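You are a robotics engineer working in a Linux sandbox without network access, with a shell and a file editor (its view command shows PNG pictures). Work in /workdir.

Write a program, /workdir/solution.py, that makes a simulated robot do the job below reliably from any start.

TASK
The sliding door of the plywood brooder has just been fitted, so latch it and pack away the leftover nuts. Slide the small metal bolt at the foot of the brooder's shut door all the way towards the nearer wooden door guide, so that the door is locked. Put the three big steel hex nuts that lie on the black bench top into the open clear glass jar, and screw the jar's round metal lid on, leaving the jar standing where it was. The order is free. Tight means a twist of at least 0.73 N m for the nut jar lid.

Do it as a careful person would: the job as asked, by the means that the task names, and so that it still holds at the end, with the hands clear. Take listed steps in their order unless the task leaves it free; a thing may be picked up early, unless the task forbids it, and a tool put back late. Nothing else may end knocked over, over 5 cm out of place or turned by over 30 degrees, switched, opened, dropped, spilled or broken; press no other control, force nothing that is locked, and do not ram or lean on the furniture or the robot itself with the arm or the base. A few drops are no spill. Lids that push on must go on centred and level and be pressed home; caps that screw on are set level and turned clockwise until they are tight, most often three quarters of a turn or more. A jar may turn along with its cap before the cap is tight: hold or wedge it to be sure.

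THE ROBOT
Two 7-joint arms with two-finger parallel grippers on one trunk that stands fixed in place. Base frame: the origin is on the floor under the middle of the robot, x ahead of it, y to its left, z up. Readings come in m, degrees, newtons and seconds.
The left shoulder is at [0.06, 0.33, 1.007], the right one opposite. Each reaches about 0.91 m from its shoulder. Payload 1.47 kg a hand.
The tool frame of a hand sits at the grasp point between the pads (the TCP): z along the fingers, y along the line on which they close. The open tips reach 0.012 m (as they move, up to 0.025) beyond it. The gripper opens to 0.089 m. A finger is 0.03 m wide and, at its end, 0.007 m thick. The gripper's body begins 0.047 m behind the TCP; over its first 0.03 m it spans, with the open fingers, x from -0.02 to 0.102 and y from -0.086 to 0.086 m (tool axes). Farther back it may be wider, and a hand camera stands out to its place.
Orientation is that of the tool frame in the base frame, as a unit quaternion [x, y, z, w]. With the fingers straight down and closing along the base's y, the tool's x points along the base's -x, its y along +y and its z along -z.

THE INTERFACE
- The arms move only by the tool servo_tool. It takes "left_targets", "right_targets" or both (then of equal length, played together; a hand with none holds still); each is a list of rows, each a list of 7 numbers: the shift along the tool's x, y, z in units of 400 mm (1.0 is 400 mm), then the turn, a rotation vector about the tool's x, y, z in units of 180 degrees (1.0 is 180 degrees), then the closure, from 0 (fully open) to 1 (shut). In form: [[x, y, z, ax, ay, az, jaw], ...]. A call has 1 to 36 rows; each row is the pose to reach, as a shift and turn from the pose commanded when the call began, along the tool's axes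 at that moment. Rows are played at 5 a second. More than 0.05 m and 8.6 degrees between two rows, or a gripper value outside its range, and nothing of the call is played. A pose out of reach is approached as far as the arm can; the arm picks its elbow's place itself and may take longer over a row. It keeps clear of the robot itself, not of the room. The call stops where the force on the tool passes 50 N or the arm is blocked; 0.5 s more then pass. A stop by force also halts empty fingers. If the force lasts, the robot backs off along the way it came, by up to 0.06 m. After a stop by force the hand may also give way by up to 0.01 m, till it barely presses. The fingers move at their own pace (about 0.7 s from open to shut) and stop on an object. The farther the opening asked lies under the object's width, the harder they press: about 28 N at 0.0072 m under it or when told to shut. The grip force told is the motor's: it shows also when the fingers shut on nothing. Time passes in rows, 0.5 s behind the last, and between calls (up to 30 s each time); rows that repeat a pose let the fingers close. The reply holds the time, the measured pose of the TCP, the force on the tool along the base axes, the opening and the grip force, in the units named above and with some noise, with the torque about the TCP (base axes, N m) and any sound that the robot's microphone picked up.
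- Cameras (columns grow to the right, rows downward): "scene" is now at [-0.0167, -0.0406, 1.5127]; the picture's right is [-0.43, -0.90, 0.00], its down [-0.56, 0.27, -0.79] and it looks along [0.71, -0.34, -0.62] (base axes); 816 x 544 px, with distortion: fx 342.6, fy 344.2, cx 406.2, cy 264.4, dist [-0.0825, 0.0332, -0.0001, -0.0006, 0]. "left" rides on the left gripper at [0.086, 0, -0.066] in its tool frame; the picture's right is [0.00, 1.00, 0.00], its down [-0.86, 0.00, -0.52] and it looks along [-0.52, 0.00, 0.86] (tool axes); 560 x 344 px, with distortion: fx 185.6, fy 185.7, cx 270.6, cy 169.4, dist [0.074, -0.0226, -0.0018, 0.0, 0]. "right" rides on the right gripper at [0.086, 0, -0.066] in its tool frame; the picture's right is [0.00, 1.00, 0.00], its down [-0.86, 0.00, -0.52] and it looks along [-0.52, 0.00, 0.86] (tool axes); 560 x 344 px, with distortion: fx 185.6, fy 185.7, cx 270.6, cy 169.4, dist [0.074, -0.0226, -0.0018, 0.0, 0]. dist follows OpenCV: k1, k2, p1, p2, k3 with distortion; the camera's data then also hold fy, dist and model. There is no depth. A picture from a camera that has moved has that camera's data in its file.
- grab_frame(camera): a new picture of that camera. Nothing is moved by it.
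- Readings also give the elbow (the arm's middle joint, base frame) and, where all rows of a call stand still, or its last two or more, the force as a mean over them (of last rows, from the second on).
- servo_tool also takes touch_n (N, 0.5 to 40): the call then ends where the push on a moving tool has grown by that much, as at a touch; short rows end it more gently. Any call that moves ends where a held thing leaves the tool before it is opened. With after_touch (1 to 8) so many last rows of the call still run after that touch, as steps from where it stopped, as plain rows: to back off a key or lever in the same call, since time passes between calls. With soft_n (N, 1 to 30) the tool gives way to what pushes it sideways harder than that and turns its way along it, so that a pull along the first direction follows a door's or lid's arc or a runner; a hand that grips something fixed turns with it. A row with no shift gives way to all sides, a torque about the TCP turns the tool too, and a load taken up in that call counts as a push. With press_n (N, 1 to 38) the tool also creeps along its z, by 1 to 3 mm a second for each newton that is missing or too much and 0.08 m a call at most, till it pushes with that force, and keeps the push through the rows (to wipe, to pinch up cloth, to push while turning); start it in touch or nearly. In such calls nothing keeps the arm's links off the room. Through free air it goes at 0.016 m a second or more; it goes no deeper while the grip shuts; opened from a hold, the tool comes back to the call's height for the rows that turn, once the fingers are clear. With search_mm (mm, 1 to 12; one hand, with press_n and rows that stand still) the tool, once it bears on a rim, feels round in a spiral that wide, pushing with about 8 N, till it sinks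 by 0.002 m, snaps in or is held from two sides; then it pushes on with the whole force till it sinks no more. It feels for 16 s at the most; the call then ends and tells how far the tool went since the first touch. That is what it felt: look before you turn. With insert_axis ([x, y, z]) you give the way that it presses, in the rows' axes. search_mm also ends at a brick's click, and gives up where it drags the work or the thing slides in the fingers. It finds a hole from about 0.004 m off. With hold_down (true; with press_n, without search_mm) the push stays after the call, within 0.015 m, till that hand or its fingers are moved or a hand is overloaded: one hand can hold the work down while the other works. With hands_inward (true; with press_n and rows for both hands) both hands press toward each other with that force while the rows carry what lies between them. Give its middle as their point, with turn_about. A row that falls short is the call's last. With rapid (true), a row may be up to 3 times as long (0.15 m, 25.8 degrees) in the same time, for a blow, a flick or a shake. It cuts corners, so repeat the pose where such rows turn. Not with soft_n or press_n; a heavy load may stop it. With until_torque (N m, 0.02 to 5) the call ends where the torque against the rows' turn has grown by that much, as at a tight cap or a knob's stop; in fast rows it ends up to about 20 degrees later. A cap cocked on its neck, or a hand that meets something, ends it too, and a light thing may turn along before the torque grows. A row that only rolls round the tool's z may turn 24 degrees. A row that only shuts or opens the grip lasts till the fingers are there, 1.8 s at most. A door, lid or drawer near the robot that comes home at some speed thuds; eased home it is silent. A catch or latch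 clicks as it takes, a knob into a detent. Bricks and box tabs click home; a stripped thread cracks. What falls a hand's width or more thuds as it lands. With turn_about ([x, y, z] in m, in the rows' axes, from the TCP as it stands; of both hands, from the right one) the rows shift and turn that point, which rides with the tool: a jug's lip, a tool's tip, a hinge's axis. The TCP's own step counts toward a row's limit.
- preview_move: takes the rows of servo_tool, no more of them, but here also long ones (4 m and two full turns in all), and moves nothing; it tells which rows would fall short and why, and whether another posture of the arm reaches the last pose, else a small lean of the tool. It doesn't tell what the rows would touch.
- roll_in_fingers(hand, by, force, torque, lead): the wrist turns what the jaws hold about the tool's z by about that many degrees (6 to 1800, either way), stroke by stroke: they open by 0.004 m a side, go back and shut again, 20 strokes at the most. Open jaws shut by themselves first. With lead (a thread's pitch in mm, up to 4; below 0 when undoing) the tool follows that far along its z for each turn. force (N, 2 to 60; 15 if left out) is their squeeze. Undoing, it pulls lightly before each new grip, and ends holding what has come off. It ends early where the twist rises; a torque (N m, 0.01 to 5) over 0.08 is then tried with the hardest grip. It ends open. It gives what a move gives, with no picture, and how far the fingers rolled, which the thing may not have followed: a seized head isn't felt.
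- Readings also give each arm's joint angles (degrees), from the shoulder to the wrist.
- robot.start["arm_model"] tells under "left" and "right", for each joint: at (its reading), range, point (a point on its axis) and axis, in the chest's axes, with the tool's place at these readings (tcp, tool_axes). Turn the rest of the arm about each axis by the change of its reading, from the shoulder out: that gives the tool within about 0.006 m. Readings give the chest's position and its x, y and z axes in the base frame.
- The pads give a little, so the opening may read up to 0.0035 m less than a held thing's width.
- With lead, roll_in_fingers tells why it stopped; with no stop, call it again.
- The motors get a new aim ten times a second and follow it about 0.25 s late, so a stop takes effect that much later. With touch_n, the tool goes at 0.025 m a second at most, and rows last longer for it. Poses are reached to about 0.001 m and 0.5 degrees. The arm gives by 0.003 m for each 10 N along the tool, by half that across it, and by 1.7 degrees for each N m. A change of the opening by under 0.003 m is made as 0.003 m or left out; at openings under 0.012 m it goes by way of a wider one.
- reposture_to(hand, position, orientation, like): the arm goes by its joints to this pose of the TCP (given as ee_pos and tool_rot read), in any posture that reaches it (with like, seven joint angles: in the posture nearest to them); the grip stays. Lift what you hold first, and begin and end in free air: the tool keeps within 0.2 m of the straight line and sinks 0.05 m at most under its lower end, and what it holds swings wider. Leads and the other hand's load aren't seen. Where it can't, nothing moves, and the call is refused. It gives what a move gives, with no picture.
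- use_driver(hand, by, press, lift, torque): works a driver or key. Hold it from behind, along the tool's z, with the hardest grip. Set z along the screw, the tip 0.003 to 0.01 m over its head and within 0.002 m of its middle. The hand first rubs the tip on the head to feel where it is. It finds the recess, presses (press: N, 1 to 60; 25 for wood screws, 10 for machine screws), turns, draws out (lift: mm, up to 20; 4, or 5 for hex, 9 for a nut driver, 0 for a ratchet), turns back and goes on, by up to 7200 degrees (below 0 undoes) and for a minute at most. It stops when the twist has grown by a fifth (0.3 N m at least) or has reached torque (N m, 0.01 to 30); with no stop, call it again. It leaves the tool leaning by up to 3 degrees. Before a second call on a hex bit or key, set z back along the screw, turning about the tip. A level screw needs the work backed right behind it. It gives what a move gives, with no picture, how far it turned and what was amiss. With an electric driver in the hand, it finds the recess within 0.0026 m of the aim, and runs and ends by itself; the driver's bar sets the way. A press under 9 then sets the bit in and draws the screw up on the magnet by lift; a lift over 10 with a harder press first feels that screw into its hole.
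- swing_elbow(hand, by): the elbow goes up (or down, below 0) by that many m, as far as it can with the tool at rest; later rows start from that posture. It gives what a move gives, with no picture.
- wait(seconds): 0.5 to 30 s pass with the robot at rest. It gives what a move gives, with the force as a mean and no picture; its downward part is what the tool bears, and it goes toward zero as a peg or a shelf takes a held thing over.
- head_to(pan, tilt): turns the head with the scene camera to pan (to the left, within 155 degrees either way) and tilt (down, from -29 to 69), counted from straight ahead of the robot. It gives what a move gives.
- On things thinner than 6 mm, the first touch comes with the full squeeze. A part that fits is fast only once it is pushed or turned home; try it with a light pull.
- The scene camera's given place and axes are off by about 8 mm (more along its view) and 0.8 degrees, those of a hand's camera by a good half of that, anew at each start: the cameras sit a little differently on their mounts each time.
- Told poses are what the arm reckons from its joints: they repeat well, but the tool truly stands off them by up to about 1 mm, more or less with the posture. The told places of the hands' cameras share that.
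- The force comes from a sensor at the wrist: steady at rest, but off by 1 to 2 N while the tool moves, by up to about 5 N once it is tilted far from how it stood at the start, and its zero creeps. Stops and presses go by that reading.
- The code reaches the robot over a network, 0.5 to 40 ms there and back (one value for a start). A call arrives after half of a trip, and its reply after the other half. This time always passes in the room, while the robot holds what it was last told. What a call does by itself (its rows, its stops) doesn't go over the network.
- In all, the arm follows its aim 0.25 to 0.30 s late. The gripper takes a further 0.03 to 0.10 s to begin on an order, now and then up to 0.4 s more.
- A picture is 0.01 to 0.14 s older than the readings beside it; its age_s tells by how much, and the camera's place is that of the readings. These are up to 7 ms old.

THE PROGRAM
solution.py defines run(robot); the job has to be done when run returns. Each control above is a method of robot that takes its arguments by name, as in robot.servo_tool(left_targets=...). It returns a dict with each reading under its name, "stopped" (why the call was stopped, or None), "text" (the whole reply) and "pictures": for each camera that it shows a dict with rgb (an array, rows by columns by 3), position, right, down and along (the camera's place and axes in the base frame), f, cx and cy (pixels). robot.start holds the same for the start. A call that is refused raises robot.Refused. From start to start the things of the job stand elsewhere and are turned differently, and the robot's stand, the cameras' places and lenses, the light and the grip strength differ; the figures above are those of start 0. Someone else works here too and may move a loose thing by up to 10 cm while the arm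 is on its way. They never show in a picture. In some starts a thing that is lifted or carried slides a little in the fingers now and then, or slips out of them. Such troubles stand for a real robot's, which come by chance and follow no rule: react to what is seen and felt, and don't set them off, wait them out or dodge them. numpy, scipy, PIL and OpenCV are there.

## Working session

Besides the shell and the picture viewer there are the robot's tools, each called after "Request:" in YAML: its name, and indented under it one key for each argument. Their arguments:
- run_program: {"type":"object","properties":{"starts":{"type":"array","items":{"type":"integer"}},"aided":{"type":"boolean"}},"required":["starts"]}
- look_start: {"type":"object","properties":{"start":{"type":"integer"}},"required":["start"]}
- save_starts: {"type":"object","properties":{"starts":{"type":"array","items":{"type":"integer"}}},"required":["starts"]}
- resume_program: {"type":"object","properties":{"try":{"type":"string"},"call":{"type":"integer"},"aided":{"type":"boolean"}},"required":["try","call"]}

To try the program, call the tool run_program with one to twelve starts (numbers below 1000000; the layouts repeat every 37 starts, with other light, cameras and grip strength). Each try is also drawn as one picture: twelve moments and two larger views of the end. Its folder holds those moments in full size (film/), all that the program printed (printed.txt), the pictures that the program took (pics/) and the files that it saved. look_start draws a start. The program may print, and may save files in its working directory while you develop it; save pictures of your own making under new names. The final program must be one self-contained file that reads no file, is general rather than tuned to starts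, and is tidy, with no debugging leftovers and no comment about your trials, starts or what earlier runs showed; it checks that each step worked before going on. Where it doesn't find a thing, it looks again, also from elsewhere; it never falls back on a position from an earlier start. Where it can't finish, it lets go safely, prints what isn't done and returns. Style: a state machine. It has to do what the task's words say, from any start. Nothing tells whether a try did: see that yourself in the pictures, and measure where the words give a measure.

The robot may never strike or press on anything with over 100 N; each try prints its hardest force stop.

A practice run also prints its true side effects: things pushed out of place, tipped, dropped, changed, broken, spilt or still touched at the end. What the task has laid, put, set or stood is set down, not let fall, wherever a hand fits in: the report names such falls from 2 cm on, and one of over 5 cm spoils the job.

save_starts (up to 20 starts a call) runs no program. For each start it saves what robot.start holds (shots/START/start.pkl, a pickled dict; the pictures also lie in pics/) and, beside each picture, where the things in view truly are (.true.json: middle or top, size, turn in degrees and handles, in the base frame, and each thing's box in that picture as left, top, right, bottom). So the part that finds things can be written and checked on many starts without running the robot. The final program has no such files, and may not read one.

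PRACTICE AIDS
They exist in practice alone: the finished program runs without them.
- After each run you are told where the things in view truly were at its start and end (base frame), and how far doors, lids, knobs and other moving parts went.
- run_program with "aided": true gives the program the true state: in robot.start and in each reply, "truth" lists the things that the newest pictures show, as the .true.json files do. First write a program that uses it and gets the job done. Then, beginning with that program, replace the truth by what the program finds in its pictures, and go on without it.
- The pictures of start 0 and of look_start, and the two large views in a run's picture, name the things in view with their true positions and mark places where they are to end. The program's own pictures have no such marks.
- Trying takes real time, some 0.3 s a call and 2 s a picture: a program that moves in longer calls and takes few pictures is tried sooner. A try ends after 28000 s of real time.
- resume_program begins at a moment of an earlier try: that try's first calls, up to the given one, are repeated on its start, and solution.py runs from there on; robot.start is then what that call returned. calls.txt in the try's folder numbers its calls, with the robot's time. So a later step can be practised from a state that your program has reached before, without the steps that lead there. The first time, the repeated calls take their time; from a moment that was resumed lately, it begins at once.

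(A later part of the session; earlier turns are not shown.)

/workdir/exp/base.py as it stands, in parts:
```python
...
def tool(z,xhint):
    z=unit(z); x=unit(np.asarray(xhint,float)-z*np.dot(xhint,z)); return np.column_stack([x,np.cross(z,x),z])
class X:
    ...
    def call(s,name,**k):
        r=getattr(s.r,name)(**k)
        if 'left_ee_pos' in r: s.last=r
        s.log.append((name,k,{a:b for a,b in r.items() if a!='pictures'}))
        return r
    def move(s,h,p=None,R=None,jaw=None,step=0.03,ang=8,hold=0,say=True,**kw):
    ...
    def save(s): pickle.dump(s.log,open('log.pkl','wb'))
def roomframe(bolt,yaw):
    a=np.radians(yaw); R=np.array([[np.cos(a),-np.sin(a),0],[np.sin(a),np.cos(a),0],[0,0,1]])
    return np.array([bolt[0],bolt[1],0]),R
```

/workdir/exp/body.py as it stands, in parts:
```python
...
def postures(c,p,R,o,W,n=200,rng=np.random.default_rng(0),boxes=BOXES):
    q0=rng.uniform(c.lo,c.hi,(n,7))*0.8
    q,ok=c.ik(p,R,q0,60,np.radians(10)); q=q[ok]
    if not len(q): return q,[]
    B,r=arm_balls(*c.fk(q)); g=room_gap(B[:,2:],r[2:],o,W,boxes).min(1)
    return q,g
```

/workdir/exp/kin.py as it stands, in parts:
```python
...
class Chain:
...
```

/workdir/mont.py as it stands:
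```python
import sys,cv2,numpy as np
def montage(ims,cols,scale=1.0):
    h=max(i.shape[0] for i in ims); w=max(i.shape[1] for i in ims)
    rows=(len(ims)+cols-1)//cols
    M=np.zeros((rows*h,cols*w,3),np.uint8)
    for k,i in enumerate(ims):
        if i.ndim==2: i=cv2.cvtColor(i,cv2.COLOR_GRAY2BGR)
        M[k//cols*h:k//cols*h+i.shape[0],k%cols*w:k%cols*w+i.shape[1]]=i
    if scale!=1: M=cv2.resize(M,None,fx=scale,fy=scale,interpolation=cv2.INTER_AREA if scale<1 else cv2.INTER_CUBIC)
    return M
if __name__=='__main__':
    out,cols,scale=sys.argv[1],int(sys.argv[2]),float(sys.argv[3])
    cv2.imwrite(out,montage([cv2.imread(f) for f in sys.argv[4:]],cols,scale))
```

```bash
cd /workdir; grep '^right t' runs/004_start0/printed.txt | sed 's/ pics.*//; s/stopped in row/ROW/; s/(right hand): the force on the tool changed by as much as was asked; the commanded pose now lies on the row.s line, as far along as the tool got/touch/' | cut -c7-200 | head -42; grep -i -n 'sound\|short\|heard' runs/004_start0/printed.txt | cut -c1-200; python3 - <<'E'
import pickle
log=pickle.load(open('/workdir/runs/004_start0/log.pkl','rb'))
ks={}
for i,(n,k,r) in enumerate(log):
    for a in r:
        if a not in ks: ks[a]=(i,str(r[a])[:200])
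for a,v in list(ks.items())[20:]: print(a,v)
E
```

```text
t 5.7 p [ 0.524  -0.2002  1.0807] err 0.0012 0.4 F [0.1, -0.2, 0.1] T [0.04, 0.02, -0.01] op 0.0415 0.0 q [125.0, -48.1, -72.5, 94.0, -46.5, 100.3, -175.1] stop None
t 8.2 p [ 0.5254 -0.1996  0.9198] err 0.0006 0.1 F [-0.2, -0.1, -0.1] T [0.01, -0.02, 0.0] op 0.0415 0.1 q [122.7, -61.3, -81.7, 113.5, -60.7, 85.8, -167.6] stop None
t 9.9 p [ 0.525  -0.1992  0.9037] err 0.0137 0.1 F [-0.4, -0.5, 0.8] T [0.03, -0.05, -0.01] op 0.0415 0.2 q [122.8, -61.9, -83.4, 114.7, -62.0, 84.2, -167.2] stop ROW 6 touch
t 10.7 p [ 0.5254 -0.1993  0.907 ] err 0.0005 0.1 F [-0.2, 0.0, 0.1] T [0.01, -0.02, 0.0] op 0.0415 0.0 q [122.7, -61.7, -83.1, 114.6, -61.7, 84.4, -167.2] stop None
t 12.2 p [ 0.5255 -0.1993  0.9071] err 0.0001 0.0 F [-0.1, -0.1, 0.3] T [-0.01, -0.03, 0.0] op 0.0299 27.9 q [122.7, -61.7, -83.1, 114.5, -61.7, 84.4, -167.2] stop None
t 13.7 p [ 0.5248 -0.2009  1.0396] err 0.001 0.5 F [0.0, -0.4, -0.3] T [0.05, -0.02, -0.01] op 0.0299 27.5 q [124.5, -54.1, -72.7, 99.8, -51.1, 98.0, -172.1] stop None
t 15.0 p [ 0.4908 -0.0944  1.0325] err 0.001 0.1 F [0.6, -0.1, -0.5] T [0.03, 0.07, -0.01] op 0.0299 28.1 q [137.4, -49.5, -76.9, 99.5, -47.8, 93.7, -161.6] stop None
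t 17.3 p [ 0.4904 -0.0937  1.0074] err 0.0644 0.2 F [-0.3, -0.7, 0.8] T [0.02, -0.04, -0.01] op 0.0299 27.9 q [136.9, -51.7, -77.9, 103.0, -50.0, 91.3, -160.3] stop ROW 9 touch
t 18.0 p [ 0.4904 -0.0935  1.0112] err 0.0003 0.0 F [-0.1, 0.0, -0.5] T [-0.01, -0.01, -0.01] op 0.0299 28.2 q [137.0, -51.4, -77.6, 102.5, -49.7, 91.8, -160.5] stop None
t 19.5 p [ 0.4905 -0.0935  1.0112] err 0.0001 0.0 F [-0.2, 0.0, 0.1] T [0.0, -0.04, -0.01] op 0.0348 0.1 q [137.0, -51.4, -77.6, 102.4, -49.7, 91.8, -160.5] stop None
t 20.5 p [ 0.4892 -0.0938  1.0434] err 0.0009 0.0 F [0.2, -0.1, -0.1] T [0.0, 0.02, -0.01] op 0.0348 0.1 q [137.7, -49.3, -75.9, 98.2, -47.5, 95.2, -161.8] stop None
t 22.1 p [ 0.6104 -0.1018  1.0799] err 0.0009 0.2 F [-0.4, 0.1, -0.1] T [-0.02, -0.05, -0.01] op 0.042 0.1 q [164.3, -58.1, -82.3, 58.2, -65.2, 112.1, -175.5] stop None
t 23.9 p [ 0.6101 -0.1003  0.9197] err 0.0008 0.4 F [-0.2, -0.2, 0.4] T [0.03, -0.03, 0.0] op 0.042 0.0 q [152.3, -71.0, -85.6, 84.1, -71.6, 96.1, -167.0] stop None
t 25.7 p [ 0.6103 -0.101   0.9036] err 0.0136 0.2 F [-0.1, -0.4, 0.7] T [0.03, -0.01, 0.0] op 0.042 0.0 q [151.6, -72.0, -86.7, 85.5, -72.3, 94.6, -166.7] stop ROW 6 touch
t 26.4 p [ 0.6102 -0.1012  0.9071] err 0.0005 0.1 F [-0.3, -0.1, 0.0] T [0.01, -0.03, 0.0] op 0.042 0.0 q [151.7, -71.7, -86.5, 85.3, -72.1, 94.8, -166.7] stop None
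t 27.9 p [ 0.6102 -0.1012  0.9072] err 0.0001 0.2 F [0.0, 0.0, 0.2] T [-0.02, -0.04, 0.01] op 0.0299 28.0 q [151.7, -71.7, -86.5, 85.3, -72.2, 94.8, -166.7] stop None
t 29.4 p [ 0.6102 -0.1012  1.04  ] err 0.0003 0.3 F [-0.2, 0.0, -0.4] T [0.0, -0.04, 0.0] op 0.0299 28.0 q [159.3, -60.8, -82.6, 67.5, -64.9, 106.9, -172.5] stop None
t 31.1 p [ 0.4896 -0.0941  1.0322] err 0.0009 0.2 F [-0.2, 0.0, -0.4] T [0.01, -0.02, 0.0] op 0.0299 27.2 q [142.0, -61.8, -70.0, 98.6, -58.4, 103.3, -155.7] stop None
t 33.5 p [ 0.49   -0.0937  1.0048] err 0.0618 0.1 F [-1.0, 0.1, 0.3] T [0.04, -0.02, -0.01] op 0.0299 27.8 q [141.1, -64.2, -71.4, 102.2, -60.5, 101.0, -154.6] stop ROW 9 touch
t 34.2 p [ 0.4905 -0.0944  1.0091] err 0.0009 0.0 F [-0.2, 0.0, -0.1] T [0.0, -0.02, -0.01] op 0.0299 27.6 q [141.2, -63.9, -71.1, 101.6, -60.2, 101.4, -154.8] stop None
t 35.7 p [ 0.4904 -0.0943  1.0091] err 0.0001 0.0 F [0.0, -0.1, 0.2] T [0.01, 0.0, -0.01] op 0.0348 0.0 q [141.2, -63.9, -71.2, 101.7, -60.2, 101.4, -154.8] stop None
t 36.7 p [ 0.4898 -0.0944  1.0433] err 0.0005 0.1 F [-0.2, -0.3, 0.1] T [0.04, -0.04, 0.0] op 0.0348 0.1 q [142.4, -60.8, -69.5, 97.0, -57.6, 104.2, -156.1] stop None
t 38.5 p [ 0.6202 -0.0573  1.0696] err 0.0498 15.8 F [0.3, 0.1, 0.1] T [-0.01, 0.03, 0.01] op 0.042 0.0 q [175.8, -55.8, -94.7, 47.7, -60.5, 109.2, -133.7] stop None
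t 40.3 p [ 0.6672 -0.0443  0.9199] err 0.0004 0.1 F [-0.2, -0.2, 0.3] T [0.03, -0.03, 0.0] op 0.042 0.0 q [174.0, -68.2, -99.7, 55.3, -66.5, 94.8, -132.5] stop None
t 42.2 p [ 0.6668 -0.0437  0.9037] err 0.0137 0.1 F [-0.5, 0.1, 0.9] T [0.04, -0.04, 0.0] op 0.042 0.1 q [172.9, -69.2, -100.0, 57.6, -67.0, 93.0, -131.6] stop ROW 7 touch
t 42.9 p [ 0.6669 -0.044   0.907 ] err 0.0004 0.2 F [-0.1, -0.1, 0.1] T [0.02, -0.01, 0.0] op 0.042 0.1 q [172.9, -69.0, -99.9, 57.4, -66.9, 93.3, -131.8] stop None
t 44.4 p [ 0.6669 -0.0441  0.907 ] err 0.0001 0.0 F [-0.2, -0.2, 0.1] T [0.02, -0.04, 0.0] op 0.0307 27.9 q [172.9, -69.0, -99.9, 57.4, -66.9, 93.3, -131.8] stop None
t 45.4 p [ 0.6666 -0.0453  0.9483] err 0.0917 0.1 F [0.0, 0.1, -0.5] T [0.0, 0.01, 0.0] op 0.0307 28.4 q [175.5, -68.9, -93.8, 51.2, -70.8, 100.1, -133.2] stop None
t 47.3 p [ 0.4896 -0.094   1.0328] err 0.0004 0.4 F [-0.2, -0.2, -0.6] T [0.02, -0.04, -0.01] op 0.0307 28.0 q [141.0, -60.3, -70.7, 99.1, -57.0, 101.7, -112.1] stop None
t 49.6 p [ 0.49   -0.0935  1.0045] err 0.0615 0.1 F [-0.3, -0.3, -1.3] T [-0.02, 0.01, -0.01] op 0.0307 28.0 q [139.9, -61.9, -72.7, 102.7, -58.5, 98.6, -111.4] stop ROW 9 touch
t 50.3 p [ 0.4901 -0.0936  1.0094] err 0.0009 0.2 F [0.0, 0.0, -0.3] T [-0.01, 0.0, -0.01] op 0.0307 28.0 q [140.0, -61.5, -72.4, 102.2, -58.2, 99.0, -111.6] stop None
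t 51.8 p [ 0.49   -0.0934  1.0096] err 0.0003 0.0 F [0.0, 0.0, 0.0] T [-0.01, 0.0, -0.01] op 0.0357 0.1 q [140.0, -61.5, -72.4, 102.1, -58.2, 99.0, -111.6] stop None
t 52.8 p [ 0.49   -0.0945  1.0436] err 0.0008 0.1 F [0.1, 0.0, 0.0] T [-0.01, 0.01, 0.0] op 0.0357 0.0 q [141.0, -58.6, -70.6, 97.6, -55.7, 101.9, -113.0] stop None
t 54.3 p [ 0.5837 -0.0003  1.0387] err 0.0076 0.5 F [-0.3, 0.3, 0.2] T [-0.05, -0.05, 0.0] op 0.0884 0.0 q [175.6, -58.3, -91.2, 58.1, -61.4, 105.4, -122.7] stop None
t 55.8 p [0.5896 0.0058 0.9108] err 0.0013 0.3 F [-0.2, -0.1, 0.1] T [0.01, -0.03, 0.0] op 0.0884 0.1 q [168.4, -67.0, -94.8, 75.1, -66.3, 91.5, -117.2] stop None
t 57.8 p [0.5895 0.0058 0.8923] err 0.0123 0.2 F [-0.7, 0.2, 0.9] T [-0.03, -0.04, -0.01] op 0.0884 0.4 q [167.8, -68.2, -95.7, 76.7, -67.2, 89.8, -116.6] stop ROW 7 touch
t 58.5 p [0.5896 0.0048 0.9006] err 0.001 0.0 F [0.0, -0.2, 0.1] T [0.03, 0.0, -0.01] op 0.0884 0.0 q [167.9, -67.6, -95.3, 76.1, -66.7, 90.5, -116.8] stop None
t 60.2 p [0.5896 0.0049 0.9009] err 0.0003 0.0 F [-0.2, -0.3, 0.7] T [0.0, -0.03, -0.01] op 0.0739 28.3 q [167.9, -67.5, -95.3, 76.1, -66.7, 90.6, -116.9] stop None
t 61.8 p [0.5882 0.004  1.0236] err 0.0164 0.0 F [-0.2, -0.2, 0.1] T [0.04, -0.03, 0.0] op 0.0739 28.1 q [175.6, -59.1, -92.6, 59.1, -61.4, 103.4, -122.5] stop None
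t 64.3 p [ 0.5116 -0.0719  1.0186] err 0.0309 19.4 F [-0.4, 0.5, -0.1] T [-0.06, -0.06, 0.0] op 0.0739 28.5 q [159.9, -85.8, -54.1, 91.7, -83.6, 125.7, -175.5] stop None
t 66.5 p [ 0.5044 -0.0796  1.0042] err 0.0373 0.3 F [-0.3, -0.2, 0.9] T [0.0, -0.02, 0.01] op 0.0739 28.6 q [157.3, -87.8, -54.8, 96.0, -83.1, 124.8, -174.2] stop ROW 8 touch
t 67.8 p [ 0.5045 -0.0792  1.0039] err 0.0005 0.4 F [-0.7, -1.3, 7.9] T [-0.01, 0.18, 0.04] op 0.0739 28.3 q [156.6, -87.3, -55.4, 96.3, -82.3, 123.6, -163.9] stop None
18:heard: thud
53:heard: thud
chest position (0, '[-0.0001, -0.0001, 1.0069]')
chest axes (0, '[[1.0, 0.0, -0.0001], [0.0, 1.0, 0.0001], [0.0001, -0.0001, 1.0]]')
head pan, tilt (0, '[-25.5, 38.1]')
truth (0, "[{'name': 'brooder door bolt', 'centre': [0.656, -0.257, 0.916], 'handles': [[0.65, -0.241, 0.916]], 'moves': 'slides', 'axis': [0.71, 0.71, 0.0], 'now': 0.022, 'shut_open': [0.0, 0.022]}, {'name': 'm")
right joints allow a turn about the tool's z of (1, '[360.0, -10.0]')
taken (3, '')
stopped in row 6 (right hand) (4, "the force on the tool changed by as much as was asked; the commanded pose now lies on the row's line, as far along as the tool got")
left_mean force (6, '[-0.32, 0.1, 0.49]')
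right_mean force (6, '[-0.05, -0.08, 0.27]')
stopped in row 9 (right hand) (11, "the force on the tool changed by as much as was asked; the commanded pose now lies on the row's line, as far along as the tool got")
heard (14, 'thud')
right hand out of reach, approached as far as the arm can (33, 'row 6 (row 6: joint 1 at its end (1 is at the shoulder); short by 0.003 m and 1.0 degrees)')
stopped in row 7 (right hand) (36, "the force on the tool changed by as much as was asked; the commanded pose now lies on the row's line, as far along as the tool got")
stopped in row 8 (right hand) (60, "the force on the tool changed by as much as was asked; the commanded pose now lies on the row's line, as far along as the tool got")
```

```bash
cd /workdir; python3 - <<'E'
import pickle
log=pickle.load(open('/workdir/runs/004_start0/log.pkl','rb'))
for i,(n,k,r) in enumerate(log):
    if n=='grab_frame':
        print(i+1,[(t['name'][-3:],t['centre'],t.get('yaw'),t.get('tilt')) for t in r['truth'] if 'jar' in t['name']], [t['centre'] for t in r['truth'] if 'hex' in t['name']])
E
ls runs/004_start0/pics/*.png | tr '\n' ' '
```

```text
4 [('jar', [0.49, -0.094, 0.931], -135.0, 0), ('lid', [0.589, 0.005, 0.886], -135.0, 0)] [[0.61, -0.101, 0.886], [0.667, -0.044, 0.886], [0.525, -0.2, 0.886]]
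8 [('jar', [0.49, -0.094, 0.931], -135.0, 0), ('lid', [0.589, 0.005, 0.886], -135.0, 0)] [[0.61, -0.101, 0.886], [0.667, -0.044, 0.886], [0.526, -0.2, 0.886]]
11 [('jar', [0.49, -0.094, 0.931], -135.0, 0), ('lid', [0.589, 0.005, 0.886], -135.0, 0)] [[0.61, -0.101, 0.886], [0.667, -0.044, 0.886], [0.491, -0.095, 1.012]]
13 [('jar', [0.49, -0.094, 0.931], -135.0, 0), ('lid', [0.589, 0.005, 0.886], -135.0, 0)] [[0.61, -0.101, 0.886], [0.667, -0.044, 0.886], [0.491, -0.095, 0.987]]
17 [('jar', [0.491, -0.094, 0.931], -135.0, 0), ('lid', [0.589, 0.005, 0.886], -135.0, 0)] [[0.61, -0.101, 0.886], [0.667, -0.044, 0.886], [0.492, -0.101, 0.89]]
20 [('jar', [0.491, -0.094, 0.931], -135.0, 0), ('lid', [0.589, 0.005, 0.886], -135.0, 0)] [[0.61, -0.101, 0.886], [0.667, -0.044, 0.886], [0.492, -0.101, 0.89]]
24 [('jar', [0.491, -0.094, 0.931], -135.0, 0), ('lid', [0.589, 0.005, 0.886], -135.0, 0)] [[0.611, -0.102, 0.886], [0.667, -0.044, 0.886], [0.492, -0.101, 0.89]]
27 [('jar', [0.491, -0.094, 0.931], -135.0, 0), ('lid', [0.589, 0.005, 0.886], -135.0, 0)] [[0.491, -0.095, 1.011], [0.667, -0.044, 0.886], [0.492, -0.101, 0.89]]
29 [('jar', [0.491, -0.094, 0.932], -135.0, 0), ('lid', [0.589, 0.005, 0.886], -135.0, 0)] [[0.491, -0.094, 0.984], [0.667, -0.044, 0.886], [0.492, -0.101, 0.89]]
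33 [('jar', [0.491, -0.094, 0.931], -135.0, 0), ('lid', [0.589, 0.005, 0.886], -135.0, 0)] [[0.501, -0.083, 0.89], [0.667, -0.044, 0.886], [0.479, -0.106, 0.89]]
36 [('jar', [0.491, -0.094, 0.931], -135.0, 0), ('lid', [0.589, 0.005, 0.886], -135.0, 0)] [[0.501, -0.083, 0.89], [0.667, -0.044, 0.886], [0.479, -0.106, 0.89]]
40 [('jar', [0.491, -0.094, 0.931], -135.0, 0), ('lid', [0.589, 0.005, 0.886], -135.0, 0)] [[0.501, -0.083, 0.89], [0.667, -0.045, 0.886], [0.479, -0.106, 0.89]]
43 [('jar', [0.491, -0.094, 0.931], -135.0, 0), ('lid', [0.589, 0.005, 0.886], -135.0, 0)] [[0.501, -0.083, 0.89], [0.49, -0.094, 1.012], [0.479, -0.106, 0.89]]
45 [('jar', [0.491, -0.094, 0.931], -135.0, 0), ('lid', [0.589, 0.005, 0.886], -135.0, 0)] [[0.501, -0.083, 0.89], [0.49, -0.094, 0.984], [0.479, -0.106, 0.89]]
49 [('jar', [0.491, -0.094, 0.931], -135.0, 0), ('lid', [0.589, 0.005, 0.886], -135.0, 0)] [[0.501, -0.081, 0.89], [0.488, -0.083, 0.903], [0.48, -0.106, 0.89]]
52 [('jar', [0.491, -0.094, 0.931], -135.0, 0), ('lid', [0.589, 0.005, 0.886], -135.0, 0)] [[0.501, -0.081, 0.89], [0.488, -0.083, 0.903], [0.48, -0.106, 0.89]]
56 [('jar', [0.491, -0.094, 0.931], -135.0, 0), ('lid', [0.589, 0.004, 0.887], -135.0, 0)] [[0.501, -0.081, 0.89], [0.488, -0.083, 0.903], [0.48, -0.106, 0.89]]
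58 [('jar', [0.491, -0.094, 0.931], -135.0, 0), ('lid', [0.588, 0.003, 1.009], -135.0, 0)] [[0.501, -0.081, 0.89], [0.488, -0.083, 0.903], [0.48, -0.106, 0.89]]
60 [('jar', [0.491, -0.094, 0.931], -135.0, 0), ('lid', [0.512, -0.074, 1.004], -64.0, 0)] [[0.501, -0.081, 0.89], [0.488, -0.083, 0.903], [0.48, -0.106, 0.89]]
62 [('jar', [0.491, -0.094, 0.931], -135.0, 0), ('lid', [0.505, -0.081, 0.99], -65.0, 0)] [[0.501, -0.081, 0.89], [0.488, -0.083, 0.903], [0.48, -0.106, 0.89]]
63 [('jar', [0.491, -0.094, 0.931], -135.0, 0), ('lid', [0.505, -0.081, 0.99], -65.0, 0)] [[0.501, -0.081, 0.89], [0.488, -0.083, 0.903], [0.48, -0.106, 0.89]]
runs/004_start0/pics/000_left.png runs/004_start0/pics/000_right.png runs/004_start0/pics/000_scene.png runs/004_start0/pics/005_right.png runs/004_start0/pics/010_right.png runs/004_start0/pics/013_right.png runs/004_start0/pics/016_right.png runs/004_start0/pics/020_right.png runs/004_start0/pics/024_right.png runs/004_start0/pics/028_right.png runs/004_start0/pics/032_right.png runs/004_start0/pics/034_right.png runs/004_start0/pics/039_right.png runs/004_start0/pics/042_right.png runs/004_start0/pics/047_right.png runs/004_start0/pics/051_right.png runs/004_start0/pics/053_right.png runs/004_start0/pics/058_right.png runs/004_start0/pics/061_right.png runs/004_start0/pics/066_right.png runs/004_start0/pics/068_right.png runs/004_start0/pics/071_right.png runs/004_start0/pics/073_right.png runs/004_start0/pics/074_scene.png 
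```

```bash
cd /workdir; P=runs/004_start0/pics; python3 mont.py v/a.png 3 1 $P/{005,010,013,016,020,051,053,058,061,066,068,073}_right.png
```

```text
(no output)
```

View /workdir/v/a.png

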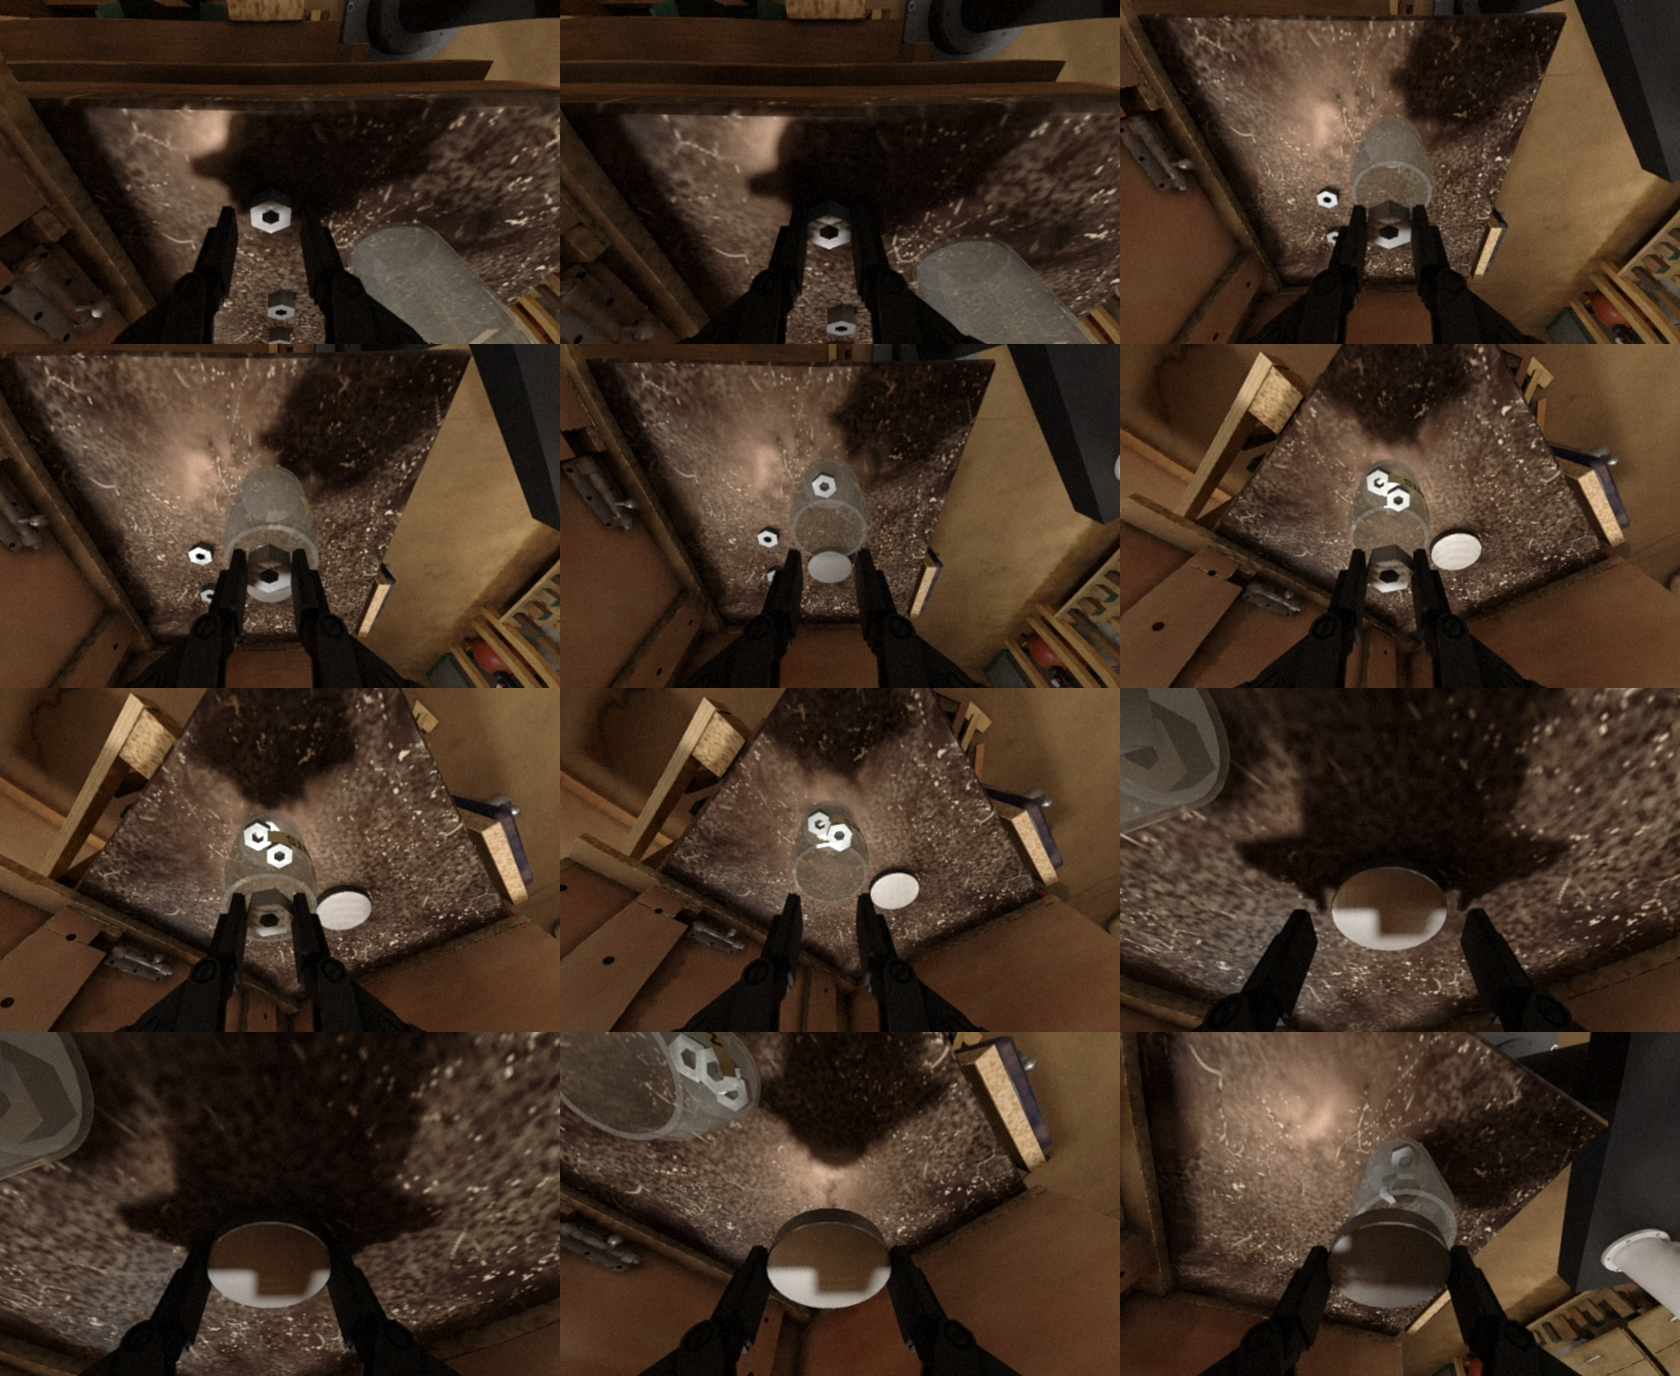

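```bash
cd /workdir; cat > exp/e3.py <<'E'
def repo(x,c,h,p,R,o,W,j7=None,**kw):
    q0=np.radians(x.last[h+'_joint angles'])
    q,g=postures(c,p,R,o,W,300)
    m=np.minimum(q-c.lo,c.hi-q).min(1)
    cost=np.linalg.norm(q-q0,axis=1)-30*np.minimum(g,0.05)-4*np.minimum(m,0.9)
    k=np.argmin(cost); print('want',np.degrees(q[k]).round(1),g[k])
    t=x.last['clock']
    r=x.call('reposture_to',hand=h,position=[float(v) for v in p],orientation=[float(v) for v in Rot.from_matrix(R).as_quat()],like=[float(v) for v in np.degrees(q[k])])
    print('got',r[h+'_joint angles'],r['clock']-t,r['stopped'],np.array(r[h+'_ee_pos'])-p,[a for a in r if a not in x.r.start])
def extra(x): print('   ',{a:b for a,b in x.last.items() if a not in x.r.start and 'allow' not in a and 'mean' not in a})
def tr(x,c='scene'):
    r=x.call('grab_frame',camera=c); print('   TRUTH',[(t['name'][-3:],t['centre'],t.get('yaw'),t.get('tilt')) for t in r['truth'] if 'jar' in t['name']])
def run(robot):
    x=X(robot); o,W=roomframe((0.656,-0.257),45)
    C={h:Chain(robot.start,h) for h in('left','right')}
    P=lambda *a:o+W@np.array(a)
    T=lambda z,xh:W@tool(z,xh)
    D=lambda az:W@tool([0,0,-1],[np.cos(np.radians(az)),np.sin(np.radians(az)),0])
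    jaw=lambda w:1-w/0.0887
    x.move('left',[0.25,0.3,1.2])
    jar=np.array([0.49,-0.094,0.983])
    h='right'
    lid=np.array([0.589,0.005,0.88])
    repo(x,C[h],h,lid+[0,0,0.2],D(300),o,W)
    x.move(h,lid+[0,0,0.03])
    x.move(h,lid+[0,0,0.019])
    x.move(h,jaw=jaw(0.06),hold=3)
    x.move(h,lid+[0,0,0.16])
    x.move(h,jar+[0,0,0.035],D(325)); x.move(h,jar+[0,0,0.025]); tr(x,h)
    r=x.move(h,jar+[0,0,-0.01],step=0.003,touch_n=4); tr(x,h)
    r=x.move(h,hold=5,press_n=8); extra(x); tr(x,h)
    def stroke(press,tq=1.0):
        for az in (295,265,235):
            r=x.move(h,None,D(az),press_n=press,until_torque=tq,ang=5); extra(x); tr(x,h)
            if r['stopped']: break
        x.move(h,jaw=0,hold=2); x.move(h,None,D(325)); x.move(h,jaw=jaw(0.06),hold=3)
    for k in range(3): stroke(8)
    stroke(35)
    stroke(35)
    a=np.radians(100); z=-np.array([np.cos(a),np.sin(a),0.05]); R=T(z,[0,0,1]); g='left'
    x.move(h,jaw=0,hold=2)
    J=[t['centre'] for t in x.last['truth'] if t['name']=='nut jar'][0]; J=np.array([J[0],J[1],0.935])
    repo(x,C[g],g,J-0.11*R[:,2],R,o,W); tr(x,g)
    x.move(g,J-0.005*R[:,2],step=0.01); extra(x)
    x.move(g,jaw=1,hold=4); tr(x,g); tr(x)
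    x.move(h,jaw=jaw(0.06),hold=3)
    x.save()
    for k in range(2): stroke(8)
    x.save()
E
cat exp/base.py exp/kin.py exp/body.py exp/e3.py > solution.py
cat > show.sh <<'E'
#!/bin/bash
sed 's/ pics \[.*//; s/stopped in row/ROW/g; s/(\(right\|left\) hand)//g; s/the force on the tool changed by as much as was asked/touch/g; s/; the commanded pose now lies on the row.s line, as far along as the tool got//g' $1/printed.txt | cut -c1-${2:-230}
E
chmod +x show.sh
```

```text
(no output)
```

Request:
run_program:
  starts: [0]
  aided: true

```text
start 0: the program ran to its end; ended at 102 s after 76 calls; force stops 0; side effects: nut jar is still touched; nut jar/cap is still touched; picture: runs/005_start0/film.png
truly, at the start (base frame, m): brooder door bolt middle [0.656, -0.257, 0.916], slid to 0.022 (shut 0.0, open 0.022); m-sixteen hex nut middle [0.61, -0.101, 0.886], turned -135.0 degrees; nut jar middle [0.49, -0.094, 0.931], turned -135.0 degrees; m-sixteen hex nut middle [0.667, -0.044, 0.886], turned -135.0 degrees; m-sixteen hex nut middle [0.525, -0.2, 0.886], turned -135.0 degrees; nut jar lid middle [0.589, 0.005, 0.886], turned -135.0 degrees; vice jaw middle [0.521, 0.197, 0.821], slid to 0.096 (shut 0.0, open 0.1); brooder door middle [0.718, -0.222, 1.038], slid to -0.0 (shut 0.0, open 0.25)
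truly, at the end (base frame, m): brooder door bolt middle [0.656, -0.257, 0.916], slid to 0.022 (shut 0.0, open 0.022); m-sixteen hex nut middle [0.61, -0.101, 0.886], turned -135.0 degrees; nut jar middle [0.506, -0.091, 0.932], turned 39.0 degrees; m-sixteen hex nut middle [0.667, -0.044, 0.886], turned -135.0 degrees; m-sixteen hex nut middle [0.525, -0.2, 0.886], turned -135.0 degrees; nut jar lid middle [0.506, -0.091, 0.983], turned -7.0 degrees; brooder door middle [0.718, -0.222, 1.038], slid to -0.0 (shut 0.0, open 0.25); vice jaw middle [0.521, 0.197, 0.821], slid to 0.096 (shut 0.0, open 0.1); vice handle middle [0.505, 0.213, 0.747], turned to 4320.0 degrees (shut 0.0, open 4500.0)
truly, parts that move: brooder door bolt slides from 0 (shut) to 22 (open) mm: 22 at the start, 22 to 22 on the way, 22 at the end; vice jaw slides from 0 (shut) to 100 (open) mm: 96 at the start, 96 to 96 on the way, 96 at the end; brooder door slides from 0 (shut) to 250 (open) mm: -0 at the start, -0 to -0 on the way, -0 at the end; vice handle turns from 0 (shut) to 4500 (open) degrees: 4320 at the start, 4320 to 4320 on the way, 4320 at the end
4] op 0.0812 28.0 q [-59.7, -43.7, 108.1, 133.8, -162.1, 46.2, -149.2] stop None pics []
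   TRUTH [('jar', [0.495, -0.089, 0.932], 53.0, 0), ('lid', [0.495, -0.089, 0.983], -15.0, 0)]
   TRUTH [('jar', [0.495, -0.089, 0.932], 53.0, 0), ('lid', [0.495, -0.089, 0.983], -15.0, 0)]
right t 91.6 p [ 0.497  -0.0876  0.9425] err 0.0014 0.7 F [1.5, 3.9, 31.4] T [0.2, 0.09, -0.08] op 0.0884 24.9 q [32.6, 7.6, -4.2, 111.8, 1.5, 61.4, 18.1] stop None pics []
right t 92.6 p [ 0.4942 -0.0911  0.9466] err 0.0061 25.9 F [-3.4, -2.7, 4.8] T [0.01, 0.06, 0.09] op 0.0815 25.9 q [32.4, 7.4, -4.3, 111.2, 2.1, 63.3, 21.2] stop stopped in row 3 (right hand): the torque grew by the amount asked; the commanded pose is now the measured one pics []
    {'stopped in row 3 (right hand)': 'the torque grew by the amount asked; the commanded pose is now the measured one'}
   TRUTH [('jar', [0.494, -0.091, 0.932], 53.0, 1), ('lid', [0.495, -0.092, 0.983], -22.0, 1)]
right t 94.4 p [ 0.4937 -0.0934  0.9451] err 0.0028 0.3 F [-1.9, -4.6, -0.5] T [0.01, -0.04, 0.02] op 0.0884 0.1 q [32.4, 7.4, -4.4, 111.3, 1.8, 63.5, 21.5] stop None pics []
right t 95.1 p [ 0.4951 -0.0922  0.944 ] err 0.0021 0.5 F [-0.3, -3.4, 0.9] T [0.06, -0.01, -0.01] op 0.0893 0.0 q [32.4, 6.0, -4.1, 113.8, 0.9, 59.9, 18.2] stop None pics []
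right t 96.6 p [ 0.4957 -0.0918  0.947 ] err 0.0031 0.8 F [-1.8, -3.7, 5.1] T [0.28, -0.11, -0.09] op 0.0829 25.8 q [32.5, 5.4, -4.1, 114.2, 0.8, 59.4, 18.6] stop None pics []
right t 97.7 p [ 0.4935 -0.0917  0.9489] err 0.0029 23.9 F [-4.0, -1.5, 3.6] T [-0.09, 0.02, -0.02] op 0.0803 25.1 q [32.5, 5.7, -4.0, 113.2, 0.9, 61.1, 24.2] stop stopped in row 4 (right hand): the torque grew by the amount asked; the commanded pose is now the measured one pics []
    {'stopped in row 4 (right hand)': 'the torque grew by the amount asked; the commanded pose is now the measured one'}
   TRUTH [('jar', [0.506, -0.091, 0.932], 39.0, 0), ('lid', [0.506, -0.091, 0.983], -7.0, 0)]
right t 99.5 p [ 0.4931 -0.0934  0.9473] err 0.0024 0.3 F [-1.5, -3.4, -0.8] T [-0.04, -0.03, 0.03] op 0.0884 0.1 q [32.5, 5.7, -4.0, 113.4, 0.7, 61.1, 24.4] stop None pics []
right t 100.2 p [ 0.4939 -0.0919  0.9477] err 0.0017 0.4 F [-0.7, -2.5, 0.6] T [0.05, -0.04, 0.01] op 0.0887 0.1 q [32.3, 5.6, -3.6, 113.6, 0.2, 60.5, 18.5] stop None pics []
right t 101.7 p [ 0.4939 -0.0921  0.9491] err 0.0014 0.3 F [-0.5, -1.4, 3.5] T [-0.11, -0.09, -0.21] op 0.08 26.2 q [32.2, 5.4, -3.6, 113.6, 0.4, 60.5, 18.4] stop None pics []
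```

```bash
cd /workdir; ./show.sh runs/005_start0 | sed 's/ q \[.*\] stop/ stop/; s/^right //; s/stop None//' | grep -v '^    {}' | head -90 | cut -c1-200
```

```text
left t 2.6 p [0.2496 0.3004 1.1993] err 0.0009 0.2 F [0.1, -0.3, 0.1] T [0.04, 0.02, 0.0] op 0.0887 0.1 
want [ 43.3  39.  -23.9  45.1  15.   98.1  41.5] 0.13521967692200348
got [44.8, 39.9, -27.8, 44.2, 17.5, 98.9, 40.5] 4.199999999999999 None [ 0.     -0.0004  0.0005] []
t 8.5 p [0.5892 0.0062 0.9101] err 0.0012 0.0 F [-0.3, 0.0, 0.4] T [0.0, -0.06, -0.01] op 0.0887 0.1 
t 9.2 p [0.5886 0.0049 0.899 ] err 0.0004 0.0 F [-0.3, -0.3, 0.1] T [0.04, -0.04, 0.0] op 0.0887 0.0 
t 11.0 p [0.5886 0.0047 0.8989] err 0.0002 0.0 F [-0.2, -0.3, 0.3] T [0.05, -0.03, 0.0] op 0.0731 27.9 
t 12.6 p [0.5892 0.0048 1.0399] err 0.0003 0.1 F [0.0, -0.1, 0.3] T [0.02, -0.01, 0.0] op 0.0731 27.9 
t 14.2 p [ 0.4891 -0.093   1.0165] err 0.002 0.1 F [0.1, -0.3, 0.0] T [0.04, 0.03, 0.0] op 0.0731 28.4 
t 14.9 p [ 0.4907 -0.0945  1.0085] err 0.001 0.1 F [0.0, 0.1, -0.1] T [-0.01, 0.0, 0.0] op 0.0731 27.7 
   TRUTH [('jar', [0.49, -0.094, 0.931], -135.0, 0), ('lid', [0.491, -0.095, 0.996], -110.0, 0)]
t 16.8 p [ 0.4911 -0.0945  0.9958] err 0.0228 0.5 F [-0.2, 0.0, 0.3] T [-0.05, -0.08, 0.0] op 0.0731 27.7 stop ROW 7 : touch
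   TRUTH [('jar', [0.491, -0.095, 0.932], -135.0, 0), ('lid', [0.491, -0.095, 0.984], -111.0, 0)]
t 18.5 p [ 0.4911 -0.0943  0.9957] err 0.0002 0.2 F [-1.1, -1.8, 8.2] T [-0.18, 0.0, 0.02] op 0.0731 27.9 
   TRUTH [('jar', [0.491, -0.095, 0.931], -135.0, 0), ('lid', [0.491, -0.095, 0.984], -111.0, 0)]
t 20.3 p [ 0.4912 -0.0936  0.9952] err 0.0009 0.4 F [-0.8, 0.4, 7.9] T [-0.12, 0.08, 0.06] op 0.0731 27.6 
   TRUTH [('jar', [0.491, -0.094, 0.931], -144.0, 0), ('lid', [0.491, -0.094, 0.984], -140.0, 0)]
t 22.2 p [ 0.4914 -0.0932  0.9948] err 0.0006 0.4 F [-0.6, -0.4, 7.3] T [0.07, -0.08, 0.05] op 0.0731 27.8 
   TRUTH [('jar', [0.492, -0.093, 0.931], -163.0, 0), ('lid', [0.492, -0.093, 0.984], -171.0, 0)]
t 23.9 p [ 0.4913 -0.0946  0.9942] err 0.0015 0.2 F [0.5, -0.8, 7.6] T [-0.05, 0.16, 0.07] op 0.0731 27.8 
   TRUTH [('jar', [0.492, -0.094, 0.931], -173.0, 0), ('lid', [0.492, -0.094, 0.983], 160.0, 0)]
t 25.7 p [ 0.4913 -0.0946  0.9943] err 0.0001 0.1 F [-0.1, -0.2, -0.1] T [0.04, -0.01, 0.0] op 0.0887 0.1 
t 28.6 p [ 0.4905 -0.0951  0.9888] err 0.0056 0.5 F [-0.3, -0.1, 0.2] T [0.01, -0.03, 0.0] op 0.0887 0.1 
t 30.1 p [ 0.4904 -0.0948  0.989 ] err 0.0004 0.0 F [-0.3, 0.3, 0.1] T [-0.01, -0.06, 0.0] op 0.0728 27.7 
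t 32.0 p [ 0.4921 -0.0944  0.9882] err 0.0019 0.1 F [1.9, -0.5, 8.4] T [-0.19, -0.02, 0.06] op 0.0728 27.4 
   TRUTH [('jar', [0.494, -0.095, 0.932], -178.0, 0), ('lid', [0.494, -0.095, 0.983], 129.0, 0)]
t 33.8 p [ 0.4922 -0.0954  0.9878] err 0.0011 0.3 F [1.7, -1.1, 7.4] T [-0.09, 0.11, 0.04] op 0.0728 28.1 
   TRUTH [('jar', [0.494, -0.097, 0.932], 179.0, 0), ('lid', [0.494, -0.097, 0.983], 99.0, 0)]
t 35.5 p [ 0.4918 -0.0949  0.9874] err 0.0008 0.3 F [0.1, -2.2, 8.0] T [0.02, 0.08, 0.05] op 0.0728 28.1 
   TRUTH [('jar', [0.493, -0.097, 0.931], 174.0, 0), ('lid', [0.493, -0.097, 0.982], 70.0, 0)]
t 37.2 p [ 0.4917 -0.095   0.9874] err 0.0001 0.1 F [0.0, 0.0, 0.3] T [0.0, 0.0, 0.0] op 0.0887 0.1 
t 40.3 p [ 0.4902 -0.0948  0.982 ] err 0.0056 0.2 F [-0.3, -0.1, 0.2] T [0.01, -0.04, 0.0] op 0.0887 0.0 
t 41.8 p [ 0.4903 -0.0948  0.9824] err 0.0004 0.1 F [-0.1, -0.4, 1.1] T [0.0, -0.04, 0.0] op 0.0728 28.2 
t 43.5 p [ 0.4915 -0.0943  0.982 ] err 0.0014 0.4 F [0.3, 0.1, 7.3] T [-0.13, 0.06, 0.07] op 0.0728 27.8 
   TRUTH [('jar', [0.494, -0.095, 0.931], 153.0, 0), ('lid', [0.494, -0.095, 0.982], 40.0, 0)]
t 45.5 p [ 0.4913 -0.0944  0.9816] err 0.0005 0.2 F [-0.5, -1.1, 7.6] T [0.06, -0.06, 0.04] op 0.0728 27.7 
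   TRUTH [('jar', [0.493, -0.096, 0.931], 136.0, 0), ('lid', [0.493, -0.096, 0.982], 10.0, 0)]
t 47.3 p [ 0.4911 -0.0944  0.9811] err 0.0005 0.0 F [-1.7, -1.7, 8.5] T [-0.09, 0.11, 0.07] op 0.0728 28.5 
   TRUTH [('jar', [0.492, -0.096, 0.931], 125.0, 0), ('lid', [0.492, -0.096, 0.982], -20.0, 0)]
t 49.0 p [ 0.4911 -0.0944  0.9811] err 0.0 0.2 F [-0.2, -0.1, 0.2] T [0.01, -0.02, 0.0] op 0.0884 0.1 
t 52.0 p [ 0.4898 -0.0947  0.9757] err 0.0056 0.3 F [-0.2, -0.2, 0.0] T [0.03, -0.03, 0.0] op 0.0887 0.0 
t 53.5 p [ 0.4898 -0.0947  0.9758] err 0.0001 0.2 F [-0.2, -0.4, 0.2] T [0.05, -0.02, 0.0] op 0.0728 28.1 
t 55.4 p [ 0.4943 -0.0928  0.953 ] err 0.0233 1.2 F [-0.8, -2.0, 20.6] T [-0.19, -0.12, 0.21] op 0.0705 28.0 
   TRUTH [('jar', [0.494, -0.093, 0.931], 118.0, 0), ('lid', [0.494, -0.093, 0.982], -40.0, 0)]
t 57.3 p [ 0.4968 -0.0909  0.952 ] err 0.0033 1.0 F [-3.6, -2.9, 33.5] T [0.18, -0.92, 0.11] op 0.0713 27.7 
   TRUTH [('jar', [0.497, -0.091, 0.932], 99.0, 0), ('lid', [0.497, -0.091, 0.982], -70.0, 0)]
t 59.1 p [ 0.4988 -0.0885  0.9509] err 0.0033 1.1 F [0.5, 3.1, 35.2] T [-0.61, -0.68, 0.22] op 0.0725 27.7 
   TRUTH [('jar', [0.499, -0.089, 0.932], 73.0, 0), ('lid', [0.499, -0.089, 0.982], -100.0, 0)]
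t 60.4 p [ 0.4953 -0.0907  0.9428] err 0.0091 0.5 F [-1.5, 1.0, 23.1] T [0.16, -0.81, 0.04] op 0.0899 2.8 
t 63.3 p [ 0.498  -0.0929  0.9436] err 0.0036 1.9 F [5.2, -1.2, 24.4] T [0.78, 0.17, -0.12] op 0.0899 3.0 
t 65.0 p [ 0.4976 -0.0895  0.9449] err 0.0037 0.8 F [4.2, 2.7, 24.9] T [0.98, 0.21, -0.18] op 0.0844 25.6 
t 66.8 p [ 0.4938 -0.0872  0.9456] err 0.0045 1.7 F [-7.6, 0.7, 36.3] T [1.05, -0.26, 0.22] op 0.0844 26.1 
   TRUTH [('jar', [0.492, -0.087, 0.932], 61.0, 1), ('lid', [0.493, -0.086, 0.983], -39.0, 1)]
t 68.7 p [ 0.494  -0.087   0.9459] err 0.0004 1.1 F [-9.0, 1.8, 36.8] T [0.53, -0.71, 0.14] op 0.0841 25.1 
   TRUTH [('jar', [0.493, -0.085, 0.933], 57.0, 2), ('lid', [0.494, -0.085, 0.983], -70.0, 2)]
t 70.4 p [ 0.4963 -0.0821  0.9458] err 0.0054 1.0 F [0.3, 11.4, 34.4] T [-0.09, -0.8, 0.24] op 0.0841 24.7 
   TRUTH [('jar', [0.496, -0.079, 0.933], 40.0, 2), ('lid', [0.498, -0.08, 0.983], -100.0, 2)]
t 71.8 p [ 0.494  -0.0845  0.9425] err 0.0047 0.6 F [-5.7, 6.0, 32.2] T [0.03, -0.8, 0.11] op 0.0899 2.0 
t 74.7 p [ 0.4986 -0.0877  0.9427] err 0.0056 1.5 F [5.1, 6.2, 29.8] T [0.26, -0.1, -0.12] op 0.0899 2.3 
t 76.2 p [ 0.4972 -0.0866  0.9435] err 0.002 0.6 F [4.7, 8.5, 31.2] T [0.29, 0.33, 0.0] op 0.0867 24.6 
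t 77.3 p [ 0.4976 -0.0874  0.9422] err 0.0016 1.0 F [2.9, 4.8, 29.7] T [0.13, -0.17, -0.03] op 0.0896 1.6 
want [ -30.5  -35.3   89.8  154.1 -156.2   49.5 -157.4] 0.03525672784783701
got [-30.8, -37.3, 90.6, 153.8, -155.8, 48.9, -155.5] 3.700000000000003 None [-0.0002 -0.0001  0.0001] []
   TRUTH [('jar', [0.495, -0.088, 0.931], 53.0, 0), ('lid', [0.495, -0.088, 0.983], -15.0, 0)]
left t 83.7 p [ 0.4914 -0.0841  0.9342] err 0.0016 0.3 F [0.2, 2.9, 0.3] T [0.04, 0.08, 0.03] op 0.0887 0.2 
left t 90.0 p [ 0.4923 -0.0812  0.9342] err 0.003 0.5 F [-0.9, 6.6, 0.0] T [-0.22, -0.13, 0.14] op 0.0812 28.0 
   TRUTH [('jar', [0.495, -0.089, 0.932], 53.0, 0), ('lid', [0.495, -0.089, 0.983], -15.0, 0)]
   TRUTH [('jar', [0.495, -0.089, 0.932], 53.0, 0), ('lid', [0.495, -0.089, 0.983], -15.0, 0)]
t 91.6 p [ 0.497  -0.0876  0.9425] err 0.0014 0.7 F [1.5, 3.9, 31.4] T [0.2, 0.09, -0.08] op 0.0884 24.9 
t 92.6 p [ 0.4942 -0.0911  0.9466] err 0.0061 25.9 F [-3.4, -2.7, 4.8] T [0.01, 0.06, 0.09] op 0.0815 25.9 stop ROW 3 : the torque grew by the amount asked; the commanded pose is n
    {'ROW 3 ': 'the torque grew by the amount asked; the commanded pose is now the measured one'}
   TRUTH [('jar', [0.494, -0.091, 0.932], 53.0, 1), ('lid', [0.495, -0.092, 0.983], -22.0, 1)]
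t 94.4 p [ 0.4937 -0.0934  0.9451] err 0.0028 0.3 F [-1.9, -4.6, -0.5] T [0.01, -0.04, 0.02] op 0.0884 0.1 
t 95.1 p [ 0.4951 -0.0922  0.944 ] err 0.0021 0.5 F [-0.3, -3.4, 0.9] T [0.06, -0.01, -0.01] op 0.0893 0.0 
t 96.6 p [ 0.4957 -0.0918  0.947 ] err 0.0031 0.8 F [-1.8, -3.7, 5.1] T [0.28, -0.11, -0.09] op 0.0829 25.8 
t 97.7 p [ 0.4935 -0.0917  0.9489] err 0.0029 23.9 F [-4.0, -1.5, 3.6] T [-0.09, 0.02, -0.02] op 0.0803 25.1 stop ROW 4 : the torque grew by the amount asked; the commanded pose is
    {'ROW 4 ': 'the torque grew by the amount asked; the commanded pose is now the measured one'}
   TRUTH [('jar', [0.506, -0.091, 0.932], 39.0, 0), ('lid', [0.506, -0.091, 0.983], -7.0, 0)]
t 99.5 p [ 0.4931 -0.0934  0.9473] err 0.0024 0.3 F [-1.5, -3.4, -0.8] T [-0.04, -0.03, 0.03] op 0.0884 0.1 
t 100.2 p [ 0.4939 -0.0919  0.9477] err 0.0017 0.4 F [-0.7, -2.5, 0.6] T [0.05, -0.04, 0.01] op 0.0887 0.1 
t 101.7 p [ 0.4939 -0.0921  0.9491] err 0.0014 0.3 F [-0.5, -1.4, 3.5] T [-0.11, -0.09, -0.21] op 0.08 26.2 
```

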